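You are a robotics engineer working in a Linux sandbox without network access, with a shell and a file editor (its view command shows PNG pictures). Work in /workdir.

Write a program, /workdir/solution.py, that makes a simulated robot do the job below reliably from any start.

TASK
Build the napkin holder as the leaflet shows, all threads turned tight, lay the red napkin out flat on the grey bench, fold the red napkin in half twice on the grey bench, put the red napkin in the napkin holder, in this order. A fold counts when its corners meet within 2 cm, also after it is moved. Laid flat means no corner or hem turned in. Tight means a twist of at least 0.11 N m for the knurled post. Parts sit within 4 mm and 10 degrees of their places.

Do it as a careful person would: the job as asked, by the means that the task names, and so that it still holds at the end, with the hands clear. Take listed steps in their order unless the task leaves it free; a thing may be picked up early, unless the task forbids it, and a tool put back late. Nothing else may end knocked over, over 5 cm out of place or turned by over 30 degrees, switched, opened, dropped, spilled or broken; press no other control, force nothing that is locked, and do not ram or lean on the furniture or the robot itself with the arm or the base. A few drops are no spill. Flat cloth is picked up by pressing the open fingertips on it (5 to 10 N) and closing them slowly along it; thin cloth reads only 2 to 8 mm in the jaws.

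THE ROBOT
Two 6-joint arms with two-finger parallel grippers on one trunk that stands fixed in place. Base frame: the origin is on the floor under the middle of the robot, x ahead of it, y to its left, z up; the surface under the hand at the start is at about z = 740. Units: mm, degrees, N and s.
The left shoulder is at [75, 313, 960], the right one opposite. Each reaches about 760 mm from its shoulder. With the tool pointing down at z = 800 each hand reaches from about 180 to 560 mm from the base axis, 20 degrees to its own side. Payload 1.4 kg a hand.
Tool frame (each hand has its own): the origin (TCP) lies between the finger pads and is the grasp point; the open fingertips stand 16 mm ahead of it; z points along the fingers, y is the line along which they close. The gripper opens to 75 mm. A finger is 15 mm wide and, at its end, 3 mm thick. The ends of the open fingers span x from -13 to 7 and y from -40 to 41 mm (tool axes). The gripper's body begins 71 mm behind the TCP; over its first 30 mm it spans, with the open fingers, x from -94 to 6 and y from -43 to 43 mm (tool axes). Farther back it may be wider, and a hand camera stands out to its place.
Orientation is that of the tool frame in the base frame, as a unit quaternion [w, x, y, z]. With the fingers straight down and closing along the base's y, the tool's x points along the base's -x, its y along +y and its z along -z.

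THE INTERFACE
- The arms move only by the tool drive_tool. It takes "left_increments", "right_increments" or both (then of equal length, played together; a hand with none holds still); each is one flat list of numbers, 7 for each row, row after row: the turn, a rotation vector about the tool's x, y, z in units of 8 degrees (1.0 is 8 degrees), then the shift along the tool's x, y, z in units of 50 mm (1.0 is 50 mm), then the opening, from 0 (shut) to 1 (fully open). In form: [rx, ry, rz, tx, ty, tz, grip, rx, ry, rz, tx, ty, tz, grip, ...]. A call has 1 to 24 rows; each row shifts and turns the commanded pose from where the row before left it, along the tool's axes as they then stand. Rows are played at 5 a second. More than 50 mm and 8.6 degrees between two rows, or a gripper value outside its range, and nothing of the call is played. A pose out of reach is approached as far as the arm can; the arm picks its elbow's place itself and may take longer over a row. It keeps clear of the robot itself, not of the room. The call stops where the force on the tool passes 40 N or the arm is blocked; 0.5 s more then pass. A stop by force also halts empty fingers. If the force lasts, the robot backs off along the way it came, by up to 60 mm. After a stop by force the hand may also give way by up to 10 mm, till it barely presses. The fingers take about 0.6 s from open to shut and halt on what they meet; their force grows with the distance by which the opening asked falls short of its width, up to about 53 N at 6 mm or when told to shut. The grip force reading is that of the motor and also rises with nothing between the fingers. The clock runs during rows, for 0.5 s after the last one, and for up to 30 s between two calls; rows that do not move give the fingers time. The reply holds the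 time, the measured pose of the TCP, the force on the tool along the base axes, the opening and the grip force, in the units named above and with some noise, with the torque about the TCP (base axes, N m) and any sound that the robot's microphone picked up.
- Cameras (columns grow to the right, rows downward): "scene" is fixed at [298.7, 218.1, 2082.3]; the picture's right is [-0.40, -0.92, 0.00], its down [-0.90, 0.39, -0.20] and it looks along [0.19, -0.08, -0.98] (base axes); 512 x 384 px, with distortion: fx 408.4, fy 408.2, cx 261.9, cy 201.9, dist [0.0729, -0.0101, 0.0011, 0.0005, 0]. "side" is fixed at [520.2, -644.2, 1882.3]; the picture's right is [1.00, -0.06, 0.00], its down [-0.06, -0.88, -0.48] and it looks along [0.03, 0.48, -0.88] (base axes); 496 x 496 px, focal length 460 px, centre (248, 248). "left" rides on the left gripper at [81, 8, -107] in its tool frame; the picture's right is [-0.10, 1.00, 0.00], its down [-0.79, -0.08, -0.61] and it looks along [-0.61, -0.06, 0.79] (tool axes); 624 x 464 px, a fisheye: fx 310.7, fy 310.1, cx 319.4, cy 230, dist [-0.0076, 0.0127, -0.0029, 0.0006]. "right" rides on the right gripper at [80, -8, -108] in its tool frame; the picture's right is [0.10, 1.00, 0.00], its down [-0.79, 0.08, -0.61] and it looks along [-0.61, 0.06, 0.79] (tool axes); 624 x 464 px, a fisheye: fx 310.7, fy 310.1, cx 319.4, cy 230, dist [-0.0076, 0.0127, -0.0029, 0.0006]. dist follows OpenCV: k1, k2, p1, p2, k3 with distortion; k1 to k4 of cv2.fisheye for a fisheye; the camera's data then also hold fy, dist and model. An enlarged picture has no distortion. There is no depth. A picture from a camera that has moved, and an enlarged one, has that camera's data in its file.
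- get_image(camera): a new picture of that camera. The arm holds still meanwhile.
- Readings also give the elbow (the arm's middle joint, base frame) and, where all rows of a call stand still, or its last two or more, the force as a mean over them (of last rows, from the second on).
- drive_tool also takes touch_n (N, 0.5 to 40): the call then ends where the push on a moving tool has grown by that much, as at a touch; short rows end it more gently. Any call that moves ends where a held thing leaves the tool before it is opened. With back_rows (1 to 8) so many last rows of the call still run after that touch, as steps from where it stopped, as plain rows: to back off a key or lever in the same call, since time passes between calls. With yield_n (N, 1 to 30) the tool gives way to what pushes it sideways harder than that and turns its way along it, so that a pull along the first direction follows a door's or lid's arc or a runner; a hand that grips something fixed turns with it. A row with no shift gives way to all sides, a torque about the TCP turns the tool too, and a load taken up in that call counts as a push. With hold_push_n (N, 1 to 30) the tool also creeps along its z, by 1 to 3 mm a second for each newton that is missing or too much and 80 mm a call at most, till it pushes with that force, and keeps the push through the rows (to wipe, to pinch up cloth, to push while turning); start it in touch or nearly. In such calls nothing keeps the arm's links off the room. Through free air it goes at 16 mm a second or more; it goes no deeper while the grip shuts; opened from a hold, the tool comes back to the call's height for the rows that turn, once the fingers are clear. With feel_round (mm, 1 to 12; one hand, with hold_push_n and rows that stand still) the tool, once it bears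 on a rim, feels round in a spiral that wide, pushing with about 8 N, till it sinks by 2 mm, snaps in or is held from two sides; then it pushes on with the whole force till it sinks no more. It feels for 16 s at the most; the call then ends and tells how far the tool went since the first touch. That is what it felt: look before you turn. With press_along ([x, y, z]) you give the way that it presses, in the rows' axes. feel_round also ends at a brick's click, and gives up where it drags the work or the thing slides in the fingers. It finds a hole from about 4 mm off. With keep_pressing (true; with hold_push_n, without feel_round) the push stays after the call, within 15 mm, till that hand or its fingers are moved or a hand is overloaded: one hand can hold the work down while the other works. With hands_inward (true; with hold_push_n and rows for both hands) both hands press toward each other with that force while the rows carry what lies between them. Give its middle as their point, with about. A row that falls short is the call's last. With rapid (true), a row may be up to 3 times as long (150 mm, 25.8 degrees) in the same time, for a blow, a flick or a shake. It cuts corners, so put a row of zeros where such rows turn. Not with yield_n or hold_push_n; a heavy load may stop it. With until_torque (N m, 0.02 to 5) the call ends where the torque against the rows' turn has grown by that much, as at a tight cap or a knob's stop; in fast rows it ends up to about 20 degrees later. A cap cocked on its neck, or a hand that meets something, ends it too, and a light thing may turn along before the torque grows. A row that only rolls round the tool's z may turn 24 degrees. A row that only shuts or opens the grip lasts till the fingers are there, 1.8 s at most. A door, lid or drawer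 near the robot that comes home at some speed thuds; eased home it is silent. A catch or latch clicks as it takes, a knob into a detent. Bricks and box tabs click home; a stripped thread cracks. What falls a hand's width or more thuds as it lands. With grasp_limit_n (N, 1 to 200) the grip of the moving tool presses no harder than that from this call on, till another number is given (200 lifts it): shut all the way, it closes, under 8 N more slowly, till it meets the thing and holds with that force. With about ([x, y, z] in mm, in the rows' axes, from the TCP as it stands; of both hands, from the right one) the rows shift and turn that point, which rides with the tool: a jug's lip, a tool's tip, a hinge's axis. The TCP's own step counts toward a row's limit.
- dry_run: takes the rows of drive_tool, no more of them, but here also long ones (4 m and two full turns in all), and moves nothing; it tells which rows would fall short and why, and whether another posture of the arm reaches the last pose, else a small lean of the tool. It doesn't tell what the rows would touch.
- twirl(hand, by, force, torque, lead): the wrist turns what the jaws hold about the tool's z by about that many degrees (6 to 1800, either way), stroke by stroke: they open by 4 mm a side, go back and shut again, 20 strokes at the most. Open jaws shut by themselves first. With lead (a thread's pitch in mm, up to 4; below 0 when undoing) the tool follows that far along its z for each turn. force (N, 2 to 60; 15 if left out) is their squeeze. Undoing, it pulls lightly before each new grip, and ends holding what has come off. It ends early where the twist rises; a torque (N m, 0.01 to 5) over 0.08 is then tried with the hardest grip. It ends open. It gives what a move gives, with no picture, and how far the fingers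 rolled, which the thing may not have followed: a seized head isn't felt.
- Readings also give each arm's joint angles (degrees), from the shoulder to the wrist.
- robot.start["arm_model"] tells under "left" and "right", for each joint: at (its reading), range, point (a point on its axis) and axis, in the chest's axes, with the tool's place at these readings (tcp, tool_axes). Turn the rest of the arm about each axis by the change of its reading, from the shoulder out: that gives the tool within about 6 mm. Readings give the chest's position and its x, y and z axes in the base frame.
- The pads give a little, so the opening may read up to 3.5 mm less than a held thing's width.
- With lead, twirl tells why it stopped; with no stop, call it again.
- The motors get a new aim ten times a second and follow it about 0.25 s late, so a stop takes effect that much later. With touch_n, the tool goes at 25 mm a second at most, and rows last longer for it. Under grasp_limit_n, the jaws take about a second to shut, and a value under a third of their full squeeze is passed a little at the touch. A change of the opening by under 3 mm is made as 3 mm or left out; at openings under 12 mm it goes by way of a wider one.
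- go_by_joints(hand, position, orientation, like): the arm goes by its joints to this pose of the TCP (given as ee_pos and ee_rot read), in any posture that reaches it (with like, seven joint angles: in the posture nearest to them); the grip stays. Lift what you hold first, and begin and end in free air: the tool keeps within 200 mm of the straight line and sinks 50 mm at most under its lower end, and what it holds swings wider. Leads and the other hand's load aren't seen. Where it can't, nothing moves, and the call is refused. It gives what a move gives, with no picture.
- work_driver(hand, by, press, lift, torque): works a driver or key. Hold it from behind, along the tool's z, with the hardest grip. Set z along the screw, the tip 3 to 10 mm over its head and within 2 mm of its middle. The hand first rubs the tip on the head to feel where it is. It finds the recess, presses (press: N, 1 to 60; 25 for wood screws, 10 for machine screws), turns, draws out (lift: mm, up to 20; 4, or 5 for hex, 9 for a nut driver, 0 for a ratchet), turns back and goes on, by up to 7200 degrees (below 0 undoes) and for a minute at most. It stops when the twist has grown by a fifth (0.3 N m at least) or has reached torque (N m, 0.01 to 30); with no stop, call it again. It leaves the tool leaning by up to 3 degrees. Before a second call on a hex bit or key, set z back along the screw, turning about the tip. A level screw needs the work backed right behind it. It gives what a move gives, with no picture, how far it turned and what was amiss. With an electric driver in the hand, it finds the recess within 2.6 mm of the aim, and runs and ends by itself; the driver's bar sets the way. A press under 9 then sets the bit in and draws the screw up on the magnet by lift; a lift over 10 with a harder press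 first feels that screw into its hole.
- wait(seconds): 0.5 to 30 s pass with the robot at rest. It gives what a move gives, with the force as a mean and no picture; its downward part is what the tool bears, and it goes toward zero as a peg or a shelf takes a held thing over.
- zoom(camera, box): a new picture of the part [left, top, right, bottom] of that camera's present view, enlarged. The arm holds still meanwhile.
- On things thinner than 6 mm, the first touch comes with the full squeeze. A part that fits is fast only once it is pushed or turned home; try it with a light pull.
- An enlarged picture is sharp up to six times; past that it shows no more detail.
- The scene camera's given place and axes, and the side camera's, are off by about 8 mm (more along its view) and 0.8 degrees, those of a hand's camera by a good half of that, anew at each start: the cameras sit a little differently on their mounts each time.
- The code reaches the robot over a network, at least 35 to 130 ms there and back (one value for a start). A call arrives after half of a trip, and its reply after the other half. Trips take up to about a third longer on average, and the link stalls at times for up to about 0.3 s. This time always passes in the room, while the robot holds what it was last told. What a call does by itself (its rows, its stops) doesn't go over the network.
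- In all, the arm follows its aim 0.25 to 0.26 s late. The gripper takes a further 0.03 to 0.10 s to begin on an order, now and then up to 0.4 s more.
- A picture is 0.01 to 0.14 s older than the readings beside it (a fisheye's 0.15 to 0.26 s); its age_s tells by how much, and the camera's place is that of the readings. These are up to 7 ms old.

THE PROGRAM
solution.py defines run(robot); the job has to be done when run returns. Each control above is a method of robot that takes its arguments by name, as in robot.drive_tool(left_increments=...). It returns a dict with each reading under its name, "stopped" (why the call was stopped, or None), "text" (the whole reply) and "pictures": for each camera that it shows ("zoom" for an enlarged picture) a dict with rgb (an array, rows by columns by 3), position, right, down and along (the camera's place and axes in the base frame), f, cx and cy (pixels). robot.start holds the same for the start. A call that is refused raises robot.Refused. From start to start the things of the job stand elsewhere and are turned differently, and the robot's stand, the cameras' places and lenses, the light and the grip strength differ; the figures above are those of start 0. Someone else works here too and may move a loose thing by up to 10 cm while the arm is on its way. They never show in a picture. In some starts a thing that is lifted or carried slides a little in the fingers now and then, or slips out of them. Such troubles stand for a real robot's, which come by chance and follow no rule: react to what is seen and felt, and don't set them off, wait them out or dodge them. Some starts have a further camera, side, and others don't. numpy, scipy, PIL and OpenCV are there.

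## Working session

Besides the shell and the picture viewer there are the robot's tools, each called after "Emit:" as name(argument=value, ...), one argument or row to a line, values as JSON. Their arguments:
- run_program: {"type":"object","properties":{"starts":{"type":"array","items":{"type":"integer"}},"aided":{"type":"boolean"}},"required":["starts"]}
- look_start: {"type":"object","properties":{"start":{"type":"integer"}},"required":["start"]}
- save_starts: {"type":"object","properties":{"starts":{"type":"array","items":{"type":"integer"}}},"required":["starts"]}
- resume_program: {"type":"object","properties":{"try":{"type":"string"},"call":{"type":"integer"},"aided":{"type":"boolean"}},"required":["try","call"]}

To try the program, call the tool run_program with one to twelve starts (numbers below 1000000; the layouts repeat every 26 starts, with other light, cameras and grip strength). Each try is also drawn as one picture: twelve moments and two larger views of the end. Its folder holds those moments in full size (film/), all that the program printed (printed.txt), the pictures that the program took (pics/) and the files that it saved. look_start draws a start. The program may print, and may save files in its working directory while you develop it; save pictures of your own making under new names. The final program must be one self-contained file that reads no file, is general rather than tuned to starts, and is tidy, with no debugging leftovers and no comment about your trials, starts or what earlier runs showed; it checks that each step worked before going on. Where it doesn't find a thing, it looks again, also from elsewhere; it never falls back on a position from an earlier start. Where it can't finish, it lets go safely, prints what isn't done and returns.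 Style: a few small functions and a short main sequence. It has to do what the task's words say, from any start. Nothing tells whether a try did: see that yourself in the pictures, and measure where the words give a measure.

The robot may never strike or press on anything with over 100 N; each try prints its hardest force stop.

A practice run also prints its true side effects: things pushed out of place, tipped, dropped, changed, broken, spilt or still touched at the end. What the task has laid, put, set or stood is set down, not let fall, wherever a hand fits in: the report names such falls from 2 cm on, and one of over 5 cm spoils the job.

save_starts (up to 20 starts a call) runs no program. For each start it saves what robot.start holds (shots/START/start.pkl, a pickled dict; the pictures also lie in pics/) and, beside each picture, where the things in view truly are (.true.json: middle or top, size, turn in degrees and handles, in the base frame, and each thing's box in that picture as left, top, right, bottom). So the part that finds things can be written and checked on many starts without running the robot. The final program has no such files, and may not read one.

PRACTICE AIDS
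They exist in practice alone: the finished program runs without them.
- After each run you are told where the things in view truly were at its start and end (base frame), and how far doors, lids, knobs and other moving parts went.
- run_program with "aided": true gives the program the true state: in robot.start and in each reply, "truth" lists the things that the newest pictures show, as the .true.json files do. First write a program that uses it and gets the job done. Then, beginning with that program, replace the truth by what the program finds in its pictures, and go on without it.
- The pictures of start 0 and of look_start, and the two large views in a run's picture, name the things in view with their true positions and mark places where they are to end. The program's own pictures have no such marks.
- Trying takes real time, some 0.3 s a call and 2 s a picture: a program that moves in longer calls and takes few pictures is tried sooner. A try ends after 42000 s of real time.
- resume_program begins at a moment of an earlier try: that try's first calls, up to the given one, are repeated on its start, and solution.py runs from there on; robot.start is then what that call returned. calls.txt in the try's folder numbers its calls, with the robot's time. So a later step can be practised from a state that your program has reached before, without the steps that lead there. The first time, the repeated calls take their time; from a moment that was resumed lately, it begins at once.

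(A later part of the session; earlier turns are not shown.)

View /workdir/a.png

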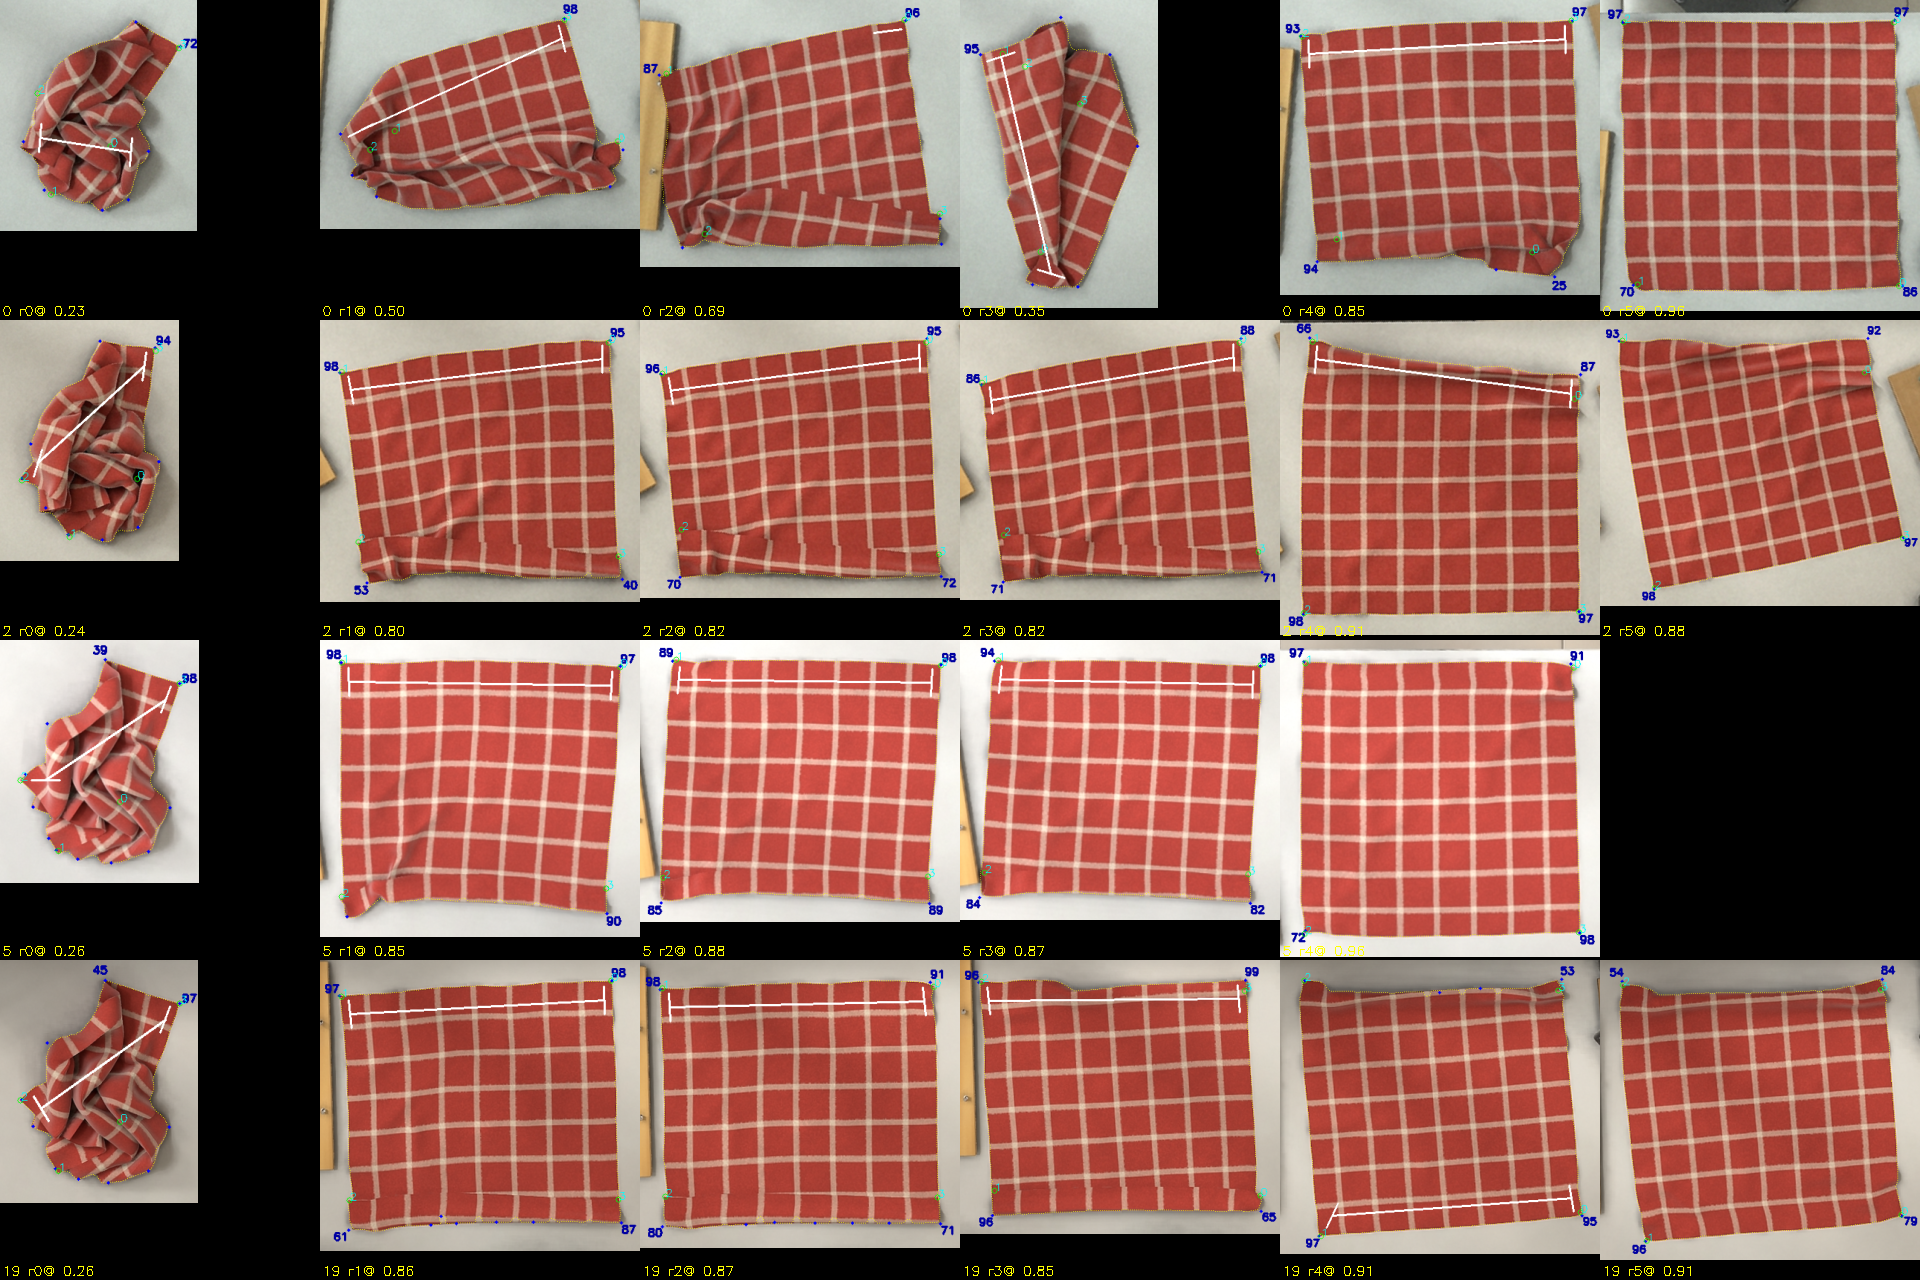

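```bash
cd /workdir; wc -l src/*.py; cat src/g_cloth.py
```

```text
   235 src/a_geometry.py
   165 src/a_vision.py
    64 src/a_zshapes.py
   192 src/b_robot.py
   178 src/c_plan.py
   205 src/d_survey.py
   326 src/e_parts.py
   623 src/f_assemble.py
    90 src/g_cloth.py
   201 src/h_handling.py
    66 src/i_napkin.py
  2345 total


# ---------------------------------------------------------------- seeing the napkin

NAPKIN, CLOTH_Z = 368.0, BENCH_Z + 2
Tip = collections.namedtuple("Tip", "place ways angle true")  # a kink of the outline; `true` is near 1 at a flat corner of the napkin


def redness(logs):
    """High on the napkin, low on its stripes, and about nil on grey and on wood."""
    return logs @ np.float32([1.0, -1.7, 0.7])


def square_to(way):
    return np.array([-way[1], way[0]])


class Cloth:
    """The napkin as it lies in a plan of the bench."""

    def __init__(self, plan, grey):
        self.plan, cell = plan, plan.cell
        red = redness(plan.logs - grey)
        self.red = red = (red - np.median(red[plan.seen & (red < 0.2)])) * plan.seen
        strong = cv2.morphologyEx(np.uint8(red > 0.35), cv2.MORPH_OPEN, disc(3 / cell))
        mask = cv2.morphologyEx(strong, cv2.MORPH_CLOSE, disc(16 / cell)) | cv2.dilate(strong, disc(16 / cell)) & (red > 0.08)
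        mask = np.uint8(cv2.GaussianBlur(np.float32(mask), (0, 0), 2 / cell) > 0.7)
        contour = max(cv2.findContours(mask, cv2.RETR_EXTERNAL, cv2.CHAIN_APPROX_NONE)[0], key=cv2.contourArea, default=None)
        require(contour is not None and cv2.contourArea(contour) * cell ** 2 > 8000, "the napkin is not in sight")
        self.mask = cv2.drawContours(np.zeros_like(mask), [contour], 0, 1, -1)
        self.depth = cv2.distanceTransform(self.mask, cv2.DIST_L2, 5) * cell
        self.share = self.mask.sum() * (cell / NAPKIN) ** 2
        self.centre = plan.place(np.argwhere(self.mask).mean(0))
        line = ndimage.gaussian_filter1d(plan.place(contour[:, 0, ::-1]), 1.5, axis=0, mode="wrap")
        gone = np.r_[0, np.cumsum(norm(np.diff(line, axis=0)))]
        self.outline = np.stack([np.interp(np.arange(0, gone[-1]), gone, c) for c in line.T], -1)
        slope = sum(part * cv2.Sobel(cv2.GaussianBlur(red, (0, 0), 1.5 / cell), -1, *order) for part, order in ((1, (0, 1)), (1j, (1, 0))))
        self.weave = slope ** 4 / (np.abs(slope) ** 2 + 1e-6) * (self.depth > 5)

    def read(self, image, points):
        cells = self.plan.cells(points)[..., ::-1]
        return sample(np.float32(image), cells.reshape(-1, 1, 2)).reshape(cells.shape[:-1])

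    def squareness(self, where, way):
        """From -1 to 1, how well the stripes in a part of the plan run along and across a direction."""
        weave = self.weave[where]
        return (weave.sum() / complex(*unit(way)) ** 4).real / (np.abs(weave).sum() + 1e-3)

    def tips(self, arm=26):
        ahead, behind = (unit(np.roll(self.outline, s, 0) - self.outline) for s in (-arm, arm))
        angles = np.degrees(np.arccos(np.clip((ahead * behind).sum(1), -1, 1)))
        angles[self.read(self.mask, self.outline + 8 * unit(ahead + behind)) < 0.5] = 180
        return [self.tip(i, angles[i]) for i in np.flatnonzero((angles == ndimage.minimum_filter1d(angles, arm, mode="wrap")) & (angles < 155))]

    def tip(self, index, angle):
        sides = [np.take(self.outline, index + s * np.arange(8, 52), 0, mode="wrap") for s in (1, -1)]
        ways = np.array([unit(side[22:].mean(0) - side[:22].mean(0)) for side in sides])
        bent = max(np.ptp(side @ square_to(way)) for side, way in zip(sides, ways))
        place = sides[0].mean(0) + ways[0] * np.linalg.lstsq(np.c_[ways[0], -ways[1]], sides[1].mean(0) - sides[0].mean(0), rcond=None)[0][0]
        stripes = self.squareness(norm(self.plan.points[..., :2] - place) < 70, turn(Z, 45)[:2, :2] @ ways.sum(0))
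        flaws = np.array([abs(ways[0] @ ways[1]) / 0.35, bent / 7, norm(place - self.outline[index]) / 12, (1 - stripes) / 0.7])
        return Tip(place if flaws[2] < 0.7 else self.outline[index], ways, angle, float(np.exp(-(flaws ** 4).sum())))

    def rectangle(self):
        """The pose of the smallest rectangle round the napkin, with y along its longer sides, and its size."""
        middle, size, angle = cv2.minAreaRect(np.float32(self.outline))
        return flat_pose(*middle, angle + 90 * (size[0] > size[1])), np.sort(size)


def find_napkin(room):
    """Look at the napkin from above, with the hands out of the way."""
    park(room, *room.rig.hands)
    wide = room.rig.overview()
    outline = Cloth(bench_plan(room, wide, CLOTH_Z, 2.0), room.grey).outline
    low, high = outline.min(0) - 30, outline.max(0) + 30
    near = room.rig.zoom(wide, box(*zip(low, high), (CLOTH_Z,)))
    return Cloth(Plan(near, CLOTH_Z, low, high, 1.0), room.grey)


def seen_shift(hand, cloth, place, reach=16):
    """How far the hand's own camera finds the cloth round a place from where the plan has it."""
    view = hand.picture()
    plan = Plan(view, CLOTH_Z, place - 64, place + 64, 1.0)
    valid = plan.seen & ~shaded(plan, view, place_balls(hand.pose, hand_balls(hand.width)[:-8]))
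    points = np.dstack(np.mgrid[:128 + 2 * reach, :128 + 2 * reach]) + plan.low - reach
    scores = cv2.matchTemplate(cloth.read(cloth.red, points), cv2.GaussianBlur(redness(plan.logs), (0, 0), 1.5), cv2.TM_CCOEFF_NORMED, mask=np.uint8(valid))
    best = np.unravel_index(np.nan_to_num(scores).argmax(), scores.shape)
    print("   seen", hand.name, reach - np.array(best), scores[best], valid.mean())
    return np.r_[reach - np.array(best), 0.0] * (scores[best] > 0.75)
```

```bash
cd /workdir; cat src/h_handling.py src/i_napkin.py; cat tests/cloth_common.py tests/spread1.py
```

```text
# ---------------------------------------------------------------- carrying the napkin
# Pinches hold the ends of a ridge. A ridge's pose has y along the ridge and x toward the cloth that trails.

FINGERTIPS = np.array([0.0, 0.0, 16.0])
PINCH_OPENING, PINCH_PRESS = 38.0, 12.0
LEANS = np.arange(0, 101, 2.5)

# Where a ridge goes as the hanging cloth is pulled out: back and up from its last place, in hanging lengths, and the fingers' lean.
# It hangs at the first two stops, goes fast through the next three, and touches down through the rest.
HEM_PULL = [(1.1, 1.09, 40), (1.1, 1.02, 40), (0.71, 0.91, 36), (0.38, 0.62, 25), (0.12, 0.28, 12),
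            (-0.03, 0.135, 7), (-0.06, 0.09, 5), (-0.03, 0.03, 3), (0, 0.005, 0)]
ROUGH_PULL = [(1.0, 1.12, 0), (1.0, 1.0, 0), (0.66, 0.86, -8), (0.34, 0.6, -16), (0.1, 0.27, -20), (-0.02, 0.1, -20), (-0.05, 0.04, -20)]
FOLD_PULL = [(1.24, 1.2, 15), (1.24, 1.03, 15), (0.7, 0.91, 18), (0.29, 0.52, 22), (0.11, 0.24, 26), (0, 0.06, 30)]


def within_reach(hand, tools, most=14.0, slack=5.0):
    """The tool poses, leaning outward about the fingertips as far as the reach needs, by `most` from one to the next."""
    tips = tools[:, :3, 3] + tools[:, :3, :3] @ FINGERTIPS
    axes = unit(np.cross((tips - shoulder(hand.side)) * [1, 1, 0], Z))

    def leant(leans):
        turns = Rotation.from_rotvec((axes * leans[..., None]).reshape(-1, 3), degrees=True).as_matrix()
        out = np.tile(tools, (len(leans), 1, 1, 1))
        out[..., :3, :3] = turns.reshape(len(leans), -1, 3, 3) @ tools[:, :3, :3]
        out[..., :3, 3] = tips - out[..., :3, :3] @ FINGERTIPS
        return out

    room = hand.slack(leant(LEANS[:, None]))
    need = LEANS[np.argmax(room >= np.minimum(slack, room.max(0)), 0)]
    order = np.arange(len(need))
    return leant((need - most * np.abs(order[:, None] - order)).max(1)[None])[0], need


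def hands_apart(rig, lefts, rights):
    """The least gap between the two arms, over pairs of tool poses."""
    gaps = []
    for tools in zip(lefts, rights):
        a, b = (arm_balls(hand, tool, PINCH_OPENING) for hand, tool in zip(rig.hands, tools))
        gaps.append(ball_gap(a[a[:, 3] > 7], b[b[:, 3] > 7]))
    return min(gaps)


def sweep(rig, stops, step=30.0, **options):
    """Move hands together through poses, given as equally long lists."""
    paths = {hand: [] for hand in stops}
    last = {hand: hand.aim for hand in stops}
    for goals in zip(*stops.values()):
        count = max(len(hand.line(goal, step, last[hand])) for hand, goal in zip(stops, goals))
        for hand, goal in zip(stops, goals):
            paths[hand] += [(blend(last[hand], goal, (i + 1) / count), hand.opening) for i in range(count)]
            last[hand] = goal
    return rig.drive(paths, **options)


def bench_room(room, points):
    """How far points of the bench top are from its edges and from the things on it."""
    edges = (BENCH_SIZE / 2 - np.abs(carry(inv(room.bench), points)[..., :2])).min(-1)
    things = room.clutter + [Block(room.holder, (HOLDER_HALF, HOLDER_HALF, 99)), Block(room.board, (*BOARD_HALF, 99))]
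    return np.min([edges] + [block.distance(points) for block in things], 0)


def free_places(room, size, yaw, wanted, count=1):
    """Places for a rectangle of cloth, clear of other things and near a wanted point; and how clear the best one is."""
    rim = box(*(np.linspace(-s / 2, s / 2, 11) for s in size), (0,))
    rim = carry(turn(Z, yaw), rim[(np.abs(rim[:, :2]) > np.array(size) / 2 - 1).any(1)])
    middles = box(np.arange(300, 620, 10), np.arange(-300, 300, 10), (CLOTH_Z,))
    margins = bench_room(room, middles[:, None] + rim).min(1)
    scores = np.minimum(margins, 12 + margins / 5) - norm((middles[:, :2] - wanted) * [0.15, 0.05])
    best = middles[scores.argmax()]
    return flat_pose(*best[:2], yaw, CLOTH_Z), margins[scores.argmax()]


Pinch = collections.namedtuple("Pinch", "place closing cost exact skew", defaults=(0.0, True, 0.0))  # skew: of the cloth there, to the ridge


class Drape:
    """A way to pinch the napkin, lift it, and pull it out at another place. `pinches` gives the choices for each end of the ridge."""

    def __init__(self, room, pinches, inward, end, depth, pull, widest=0.0):
        self.room, self.end, self.pull, self.grips, self.cost = room, end, pull, {}, np.inf
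        places = np.array([choices[0].place for choices in pinches])
        if len(places) == 2:
            inward = square_to(places[1] - places[0]) * np.sign(square_to(places[1] - places[0]) @ inward)
        self.start = flat_pose(*places.mean(0), heading(inward), CLOTH_Z)
        self.span = norm(places[-1] - places[0])
        self.widest = max(widest, self.span) * (len(places) - 1)
        self.pinches = {np.sign(square_to(inward) @ (choices[0].place - places.mean(0))): choices for choices in pinches}
        hang, height = end @ shift(pull[0][0] * depth), pull[0][1] * depth + 45
        lift = [blend(self.start, hang, share) @ shift(z=z) @ turn(Y, -share * pull[0][2])
                for share, z in ((0, 0), (0, 50), (0.2, 0.55 * height), (0.4, height), (0.7, height), (1, height))]
        self.stops = np.array(lift + [end @ shift(x * depth, 0, z * depth) @ turn(Y, -lean) for x, z, lean in pull])

    def tools(self, hand, sign, pinch, grip, span):
        righting = swivel(Z, -pinch.skew * np.clip(np.arange(len(self.stops) - 1) / 2, 0, 1))
        tools, leans = within_reach(hand, self.stops[1:] @ shift(y=sign * span / 2) @ righting @ grip)
        return np.r_[[self.start @ shift(y=sign * self.span / 2) @ grip], tools], leans

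    def ways(self, hand, sign, most=5):
        """The cheapest ways in which a hand can carry one end: (cost, tool poses, pinch, grip)."""
        found = []
        options = [(pinch.cost + abs(lean) / 6, pinch, flat_pose(*pinch.place, heading(pinch.closing), CLOTH_Z) @ turn(X, lean) @ turn(Z, yaw) @ DOWN @ pose(-FINGERTIPS))
                   for pinch in self.pinches[sign] for lean in (0, 10, -10, 20, -20, 30, -30, 40, -40) for yaw in (90, -90)]
        for cost, pinch, tool in sorted(options, key=lambda option: option[0]):
            if len(found) < most and hand.slack(tool) > 2.5:
                grip = inv(self.start @ shift(y=sign * self.span / 2)) @ tool
                tools, leans = (np.concatenate(part) for part in zip(*[self.tools(hand, sign, pinch, grip, span) for span in {self.span, self.widest}]))
                margin = hand.slack(tools).min()
                if margin > 1:
                    margin = min(margin, self.room.clearance(hand, moved(tools, 8 * Z), PINCH_OPENING, other=False).min())
                if margin > 1:
                    found.append((cost + leans.max() / 6 + leans[-1] / 4 + 2 * max(0, 5 - margin), tools, pinch, grip))
        return found

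    def plan(self, hand=None):
        """Choose the grips, for both hands or for the given one; the cost stays infinite where there are none."""
        hands = [hand] if hand else self.room.rig.hands
        signs = [0] if hand else [hand.side * np.sign(self.end[1, 1]) for hand in hands]
        for ways in itertools.product(*[self.ways(hand, sign) for hand, sign in zip(hands, signs)]):
            cost = sum(way[0] for way in ways)
            if cost < self.cost and len(ways) == 2:
                gap = hands_apart(self.room.rig, ways[0][1], ways[1][1])
                cost += np.inf if gap < 6 else max(0, 25 - gap) / 2
            if cost < self.cost:
                self.cost, self.grips = cost, {hand: (sign, *way[2:]) for hand, sign, way in zip(hands, signs, ways)}
        return self

    def paths(self, first, last=None):
        return {hand: moved(self.tools(hand, *grip, self.width)[0][first:last], self.shifts[hand]) for hand, grip in self.grips.items()}

    def held(self):
        return all(hand.width > 0.3 for hand in self.grips)

    def play(self, cloth):
        rig = self.room.rig
        self.width, self.shifts = self.span, dict.fromkeys(self.grips, 0.0)
        self.shifts = hover_over(self.room, cloth, {hand: path[0] for hand, path in self.paths(0, 1).items()},
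                                 {hand: pinch for hand, (_, pinch, _) in self.grips.items()})
        pinch_up(rig, list(self.grips))
        if not self.held():
            let_go(rig, list(self.grips))
            raise Mishap("a pinch did not take")
        print("   pinched", [hand.width for hand in self.grips])
        print("   lift", sweep(rig, self.paths(1, 6), 40), [hand.width for hand in self.grips])
        if self.widest > self.span + 4 and self.held():
            self.stretch()
        sweep(rig, self.paths(6, 7))
        rig.update(rig.robot.wait(seconds=1.0))
        watch_hang(self)
        sweep(rig, self.paths(7, 8), 15)
        print("   pull", rig.drive({hand: [(tool, 0) for tool in path] for hand, path in self.paths(8, 11).items()}, rapid=True))
        print("   down", sweep(rig, self.paths(11), 14), [hand.width for hand in self.grips])
        if self.pull is not FOLD_PULL:
            rig.drive({hand: [(moved(hand.aim, -width / 2 * self.end[:3, 0]), width) for width in (13, 26, 40, 55)] for hand in self.grips})
        else:
            rig.drive({hand: [(backed(hand.aim, by), width) for by, width in ((0, 14), (15, 22), (40, 22))] for hand in self.grips})
        sweep(rig, {hand: [moved(hand.aim, 60 * Z)] for hand in self.grips})

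    def stretch(self):
        """Move the hands apart till the soft arms begin to lag, as the cloth between them comes taut."""
        left, right = self.room.rig.hands
        lags = []
        while self.width < self.widest and self.held():
            self.width = min(self.width + 16, self.widest)
            sweep(self.room.rig, self.paths(5, 6))
            lags.append(norm(at(left.aim) - at(right.aim)) - norm(at(left.pose) - at(right.pose)))
            if lags[-1] > min(lags) + 9:
                self.width -= lags[-1] - min(lags)
                break
        print("   stretch", round(self.span), round(self.width), np.round(lags), left.width, right.width)


def watch_hang(drape):
    pass


def hover_over(room, cloth, tools, pinches):
    """Bring the open fingertips just over their places; returns by how much the hands' own cameras corrected these."""
    rig = room.rig
    for hand, tool in tools.items():
        travel(room, hand, moved(tool, 45 * Z), PINCH_OPENING)
    sweep(rig, {hand: [moved(tool, 4 * Z)] for hand, tool in tools.items()}, 20)
    rig.settle({hand: moved(tool, 4 * Z) for hand, tool in tools.items()}, 2.0, 1)
    shifts = {hand: seen_shift(hand, cloth, pinch.place) if pinch.exact else np.zeros(3) for hand, pinch in pinches.items()}
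    rig.settle({hand: moved(tool, 4 * Z + shifts[hand]) for hand, tool in tools.items()}, 1.3, 3)
    return shifts


def pinch_up(rig, hands):
    """Press the open fingertips on the cloth and close them slowly, with a jiggle that keeps the joints from sticking."""
    rests = {hand: moved(hand.aim, -6 * Z) for hand in hands}
    pressed = {hand: [hand.pushing(rest, -share * PINCH_PRESS * Z, FINGERTIPS) for share in (0, 0.3, 0.6, 1, 1)] for hand, rest in rests.items()}
    rig.drive({hand: [(tool, PINCH_OPENING) for tool in tools] for hand, tools in pressed.items()})
    widths = [*np.arange(PINCH_OPENING - 5, 11, -5), 0, 0]
    rig.drive({hand: [(tools[-1] @ shift(0.6 * (i % 2)), width) for i, width in enumerate(widths)] for hand, tools in pressed.items()})
    sweep(rig, {hand: [rest] for hand, rest in rests.items()}, 15)


def let_go(rig, hands):
    rig.drive({hand: [(moved(hand.aim, rise * Z), PINCH_OPENING) for rise in (3, 3, 3, 30, 60)] for hand in hands})


# ---------------------------------------------------------------- spreading and folding the napkin

HEM_INSET = 7.0 + PINCH_OPENING / 2  # from the held hem to the middle of a pinch
SIDE_INSET = 11.0


def tip_pinches(cloth, tip, inward, neat):
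    """The ways to pinch at a tip of the outline, for a ridge that has the cloth on its inward side."""
    pinches = []
    if tip.true > 0.4:
        hem, side = sorted(tip.ways, key=lambda way: way @ inward)
        skew = wrap(heading(side) - heading(inward))
        pinches += [Pinch(tip.place + SIDE_INSET * hem + HEM_INSET * side, turn(Z, by)[:2, :2] @ side, abs(by) / 2, True, skew) for by in (0, 12, -12)]
    spots = tip.place + box(range(-50, 51, 3), range(-50, 51, 3), (0,))[:, :2]
    for by in () if neat else (0, 30, -30, 60, -60, 90):
        closing = turn(Z, by)[:2, :2] @ inward
        depth = np.minimum(*(cloth.read(cloth.depth, spots + s * PINCH_OPENING / 2 * closing) for s in (1, -1)))
        misses = norm(spots - tip.place) + 50 * np.maximum(0, 10 - depth)
        pinches.append(Pinch(spots[misses.argmin()], closing, abs(by) / 8 + misses.min() / 4, False))
    return sorted(pinches, key=lambda pinch: pinch.cost)


def holds(room, cloth):
    """Pairs of tips by which to lift the napkin, with their promise: true corners, a hem between them, and a wide span."""
    for a, b in itertools.combinations(cloth.tips, 2):
        span, along = norm(b.place - a.place), unit(b.place - a.place)
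        inward = square_to(along) * np.sign((cloth.centre - a.place) @ square_to(along))
        beyond = ((a.place - cloth.outline) @ inward).max()
        hem = max(tip.true * (max(tip.ways @ way) > 0.97) for tip, way in ((a, along), (b, -along))) * (beyond < 20)
        if 150 < span < NAPKIN + 25:
            yield 100 * (a.true + b.true) + 70 * hem + 0.4 * span - 0.7 * beyond - 0.3 * (a.angle + b.angle) + 10 * room.whims(()), a, b, inward


def plan_spread(room, cloth, may_finish):
    """The most promising lift. Held by two true corners, the napkin is pulled toward the robot and should come to lie flat.
    Else it is pulled away, which leaves the corners that hung lowest near at hand."""
    yaw, depth = heading(room.bench[:, 0]), NAPKIN - HEM_INSET - PINCH_OPENING / 2
    toward = free_places(room, (NAPKIN, NAPKIN), yaw, (410, 20))[0] @ shift(NAPKIN / 2 - depth)
    away = free_places(room, (NAPKIN + 30, NAPKIN), yaw + 180, (400, 20))[0] @ shift(-NAPKIN / 2)
    best = (-np.inf, None)
    for promise, a, b, inward in sorted(holds(room, cloth), key=lambda hold: -hold[0])[:40]:
        for neat in (True, False)[not (may_finish and min(a.true, b.true) > 0.4 and inward[0] > 0):]:
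            if promise + 100 * neat - 15 > best[0]:
                pinches = [tip_pinches(cloth, tip, inward, neat) for tip in (a, b)]
                way = (inward, toward, depth, HEM_PULL) if neat else (-inward * np.sign(inward[0]), away, depth, ROUGH_PULL)
                drape = Drape(room, pinches, *way, NAPKIN - 2 * SIDE_INSET).plan()
                print("   hold", a.place.round(), b.place.round(), round(a.true, 1), round(b.true, 1), round(promise), round(heading(inward)), neat, drape.cost)
                best = max(best, (promise + 100 * neat - drape.cost, drape), key=lambda choice: choice[0])
    for tip in sorted(cloth.tips, key=lambda tip: tip.angle - 100 * tip.true + 10 * room.whims(())):
        for hand in room.rig.hands if best[1] is None else ():
            drape = Drape(room, [tip_pinches(cloth, tip, unit(cloth.centre - tip.place), False)], -X[:2], away, depth, ROUGH_PULL).plan(hand)
            best = max(best, (-drape.cost, drape), key=lambda choice: choice[0])
    require(best[1], "no part of the napkin is within reach")
    return best[1]


def flat_corners(cloth):
    """The four corners, in turn, if the napkin lies flat with no corner or hem turned in."""
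    corners = np.array([tip.place for tip in cloth.tips if tip.true > 0.3])
    if len(corners) == 4 and cloth.share > 0.95:
        hems = np.linspace(corners, np.roll(corners, 1, 0), 24)
        if norm(hems[-1] - hems[0]).min() > NAPKIN - 18 and norm(hems[..., None, :] - cloth.outline).min(-1).max() < 12:
            return corners
    return None
def loose_blocks(room):
    """dev: unassembled parts as obstacles, from the truth"""
    out = []
    for t in room.rig.robot.truth:
        if 'centre' in t and t['name'] in ('wire rail', 'name plate', 'knurled post'):
            half = {'wire rail': (5, 85, 72), 'name plate': (40, 5, 50), 'knurled post': (22, 22, 30)}[t['name']]
            out.append(Block(flat_pose(*(np.array(t['centre']) + room.off)[:2], t['yaw']), half))
    return out
def unbuilt(robot):
    room = surveyed(robot); park(room, *room.rig.hands); find_clutter(room); room.heap = []
    room.clutter += loose_blocks(room)
    return room
_zoom = Rig.zoom
def _zoom2(s, *a, **k):
    s.last_zoom = _zoom(s, *a, **k); return s.last_zoom
Rig.zoom = _zoom2
def look(room, name):
    c = find_napkin(room); z = room.rig.last_zoom
    z.truth = things(room.rig, 'red napkin'); z.grey = room.grey; z.off = room.off; keep(z, name); c.view = z; c.name = name
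    c.open = z.truth[0]['lies_open'] if z.truth else -1; c.tc = np.array(z.truth[0]['own_corners']) + room.off if z.truth else np.zeros((4, 3))
    checkpoint(room, name); clock(room, f'{name} open {c.open} share {c.share:.2f}')
    return c
def mark(c, d):
    p = [g[1].place for g in d.grips.values()]; c.view.marks = [(p[0], p[-1])] + [(g[1].place - 19 * g[1].closing, g[1].place + 19 * g[1].closing) for g in d.grips.values()]; keep(c.view, c.name)
    print('   plan', round(d.cost), [(h.name, at(t[0])[:2].round().tolist(), round(heading(t[0][:3, 0])), [round(float(np.degrees(np.arccos(-p[2, 2])))) for p in t[[0, 6, -1]]]) for h, t in {h: d.tools(h, *g, d.span)[0] for h, g in d.grips.items()}.items()], at(d.end).round())
def gaps(tc): return [round(float(norm(tc[a] - tc[b]))) for a, b in itertools.combinations(range(4), 2)]
def relink(room):
    for p in room.parts: p.kind = {'post': POST, 'rail': RAIL}.get(p.kind.name, PLATE); p.balls = p.kind.balls
def watch_hang(d):
    if start_no() in (2, 9):
        rig = d.room.rig; watch_hang.n = getattr(watch_hang, 'n', 0) + 1; keep(rig.picture('side'), f'h{watch_hang.n}')
@guard
def run(robot):
    room = unbuilt(robot); story = []; neat = False
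    for k in range(6):
        c = look(room, f'r{k}'); story.append(f'{c.open}')
        if flat_corners(c) is not None: story.append('FLAT'); break
        if k == 5: break
        try:
            d = plan_spread(room, c, not neat or c.share > 0.9); mark(c, d); neat = d.pull is HEM_PULL
            story.append(('N' if neat else 'r') + str(len(d.grips))); d.play(c)
        except Mishap as e:
            print(e); story.append(f'[{str(e)[:22]}]'); room.mishaps += 1
    say(' '.join(story))
```

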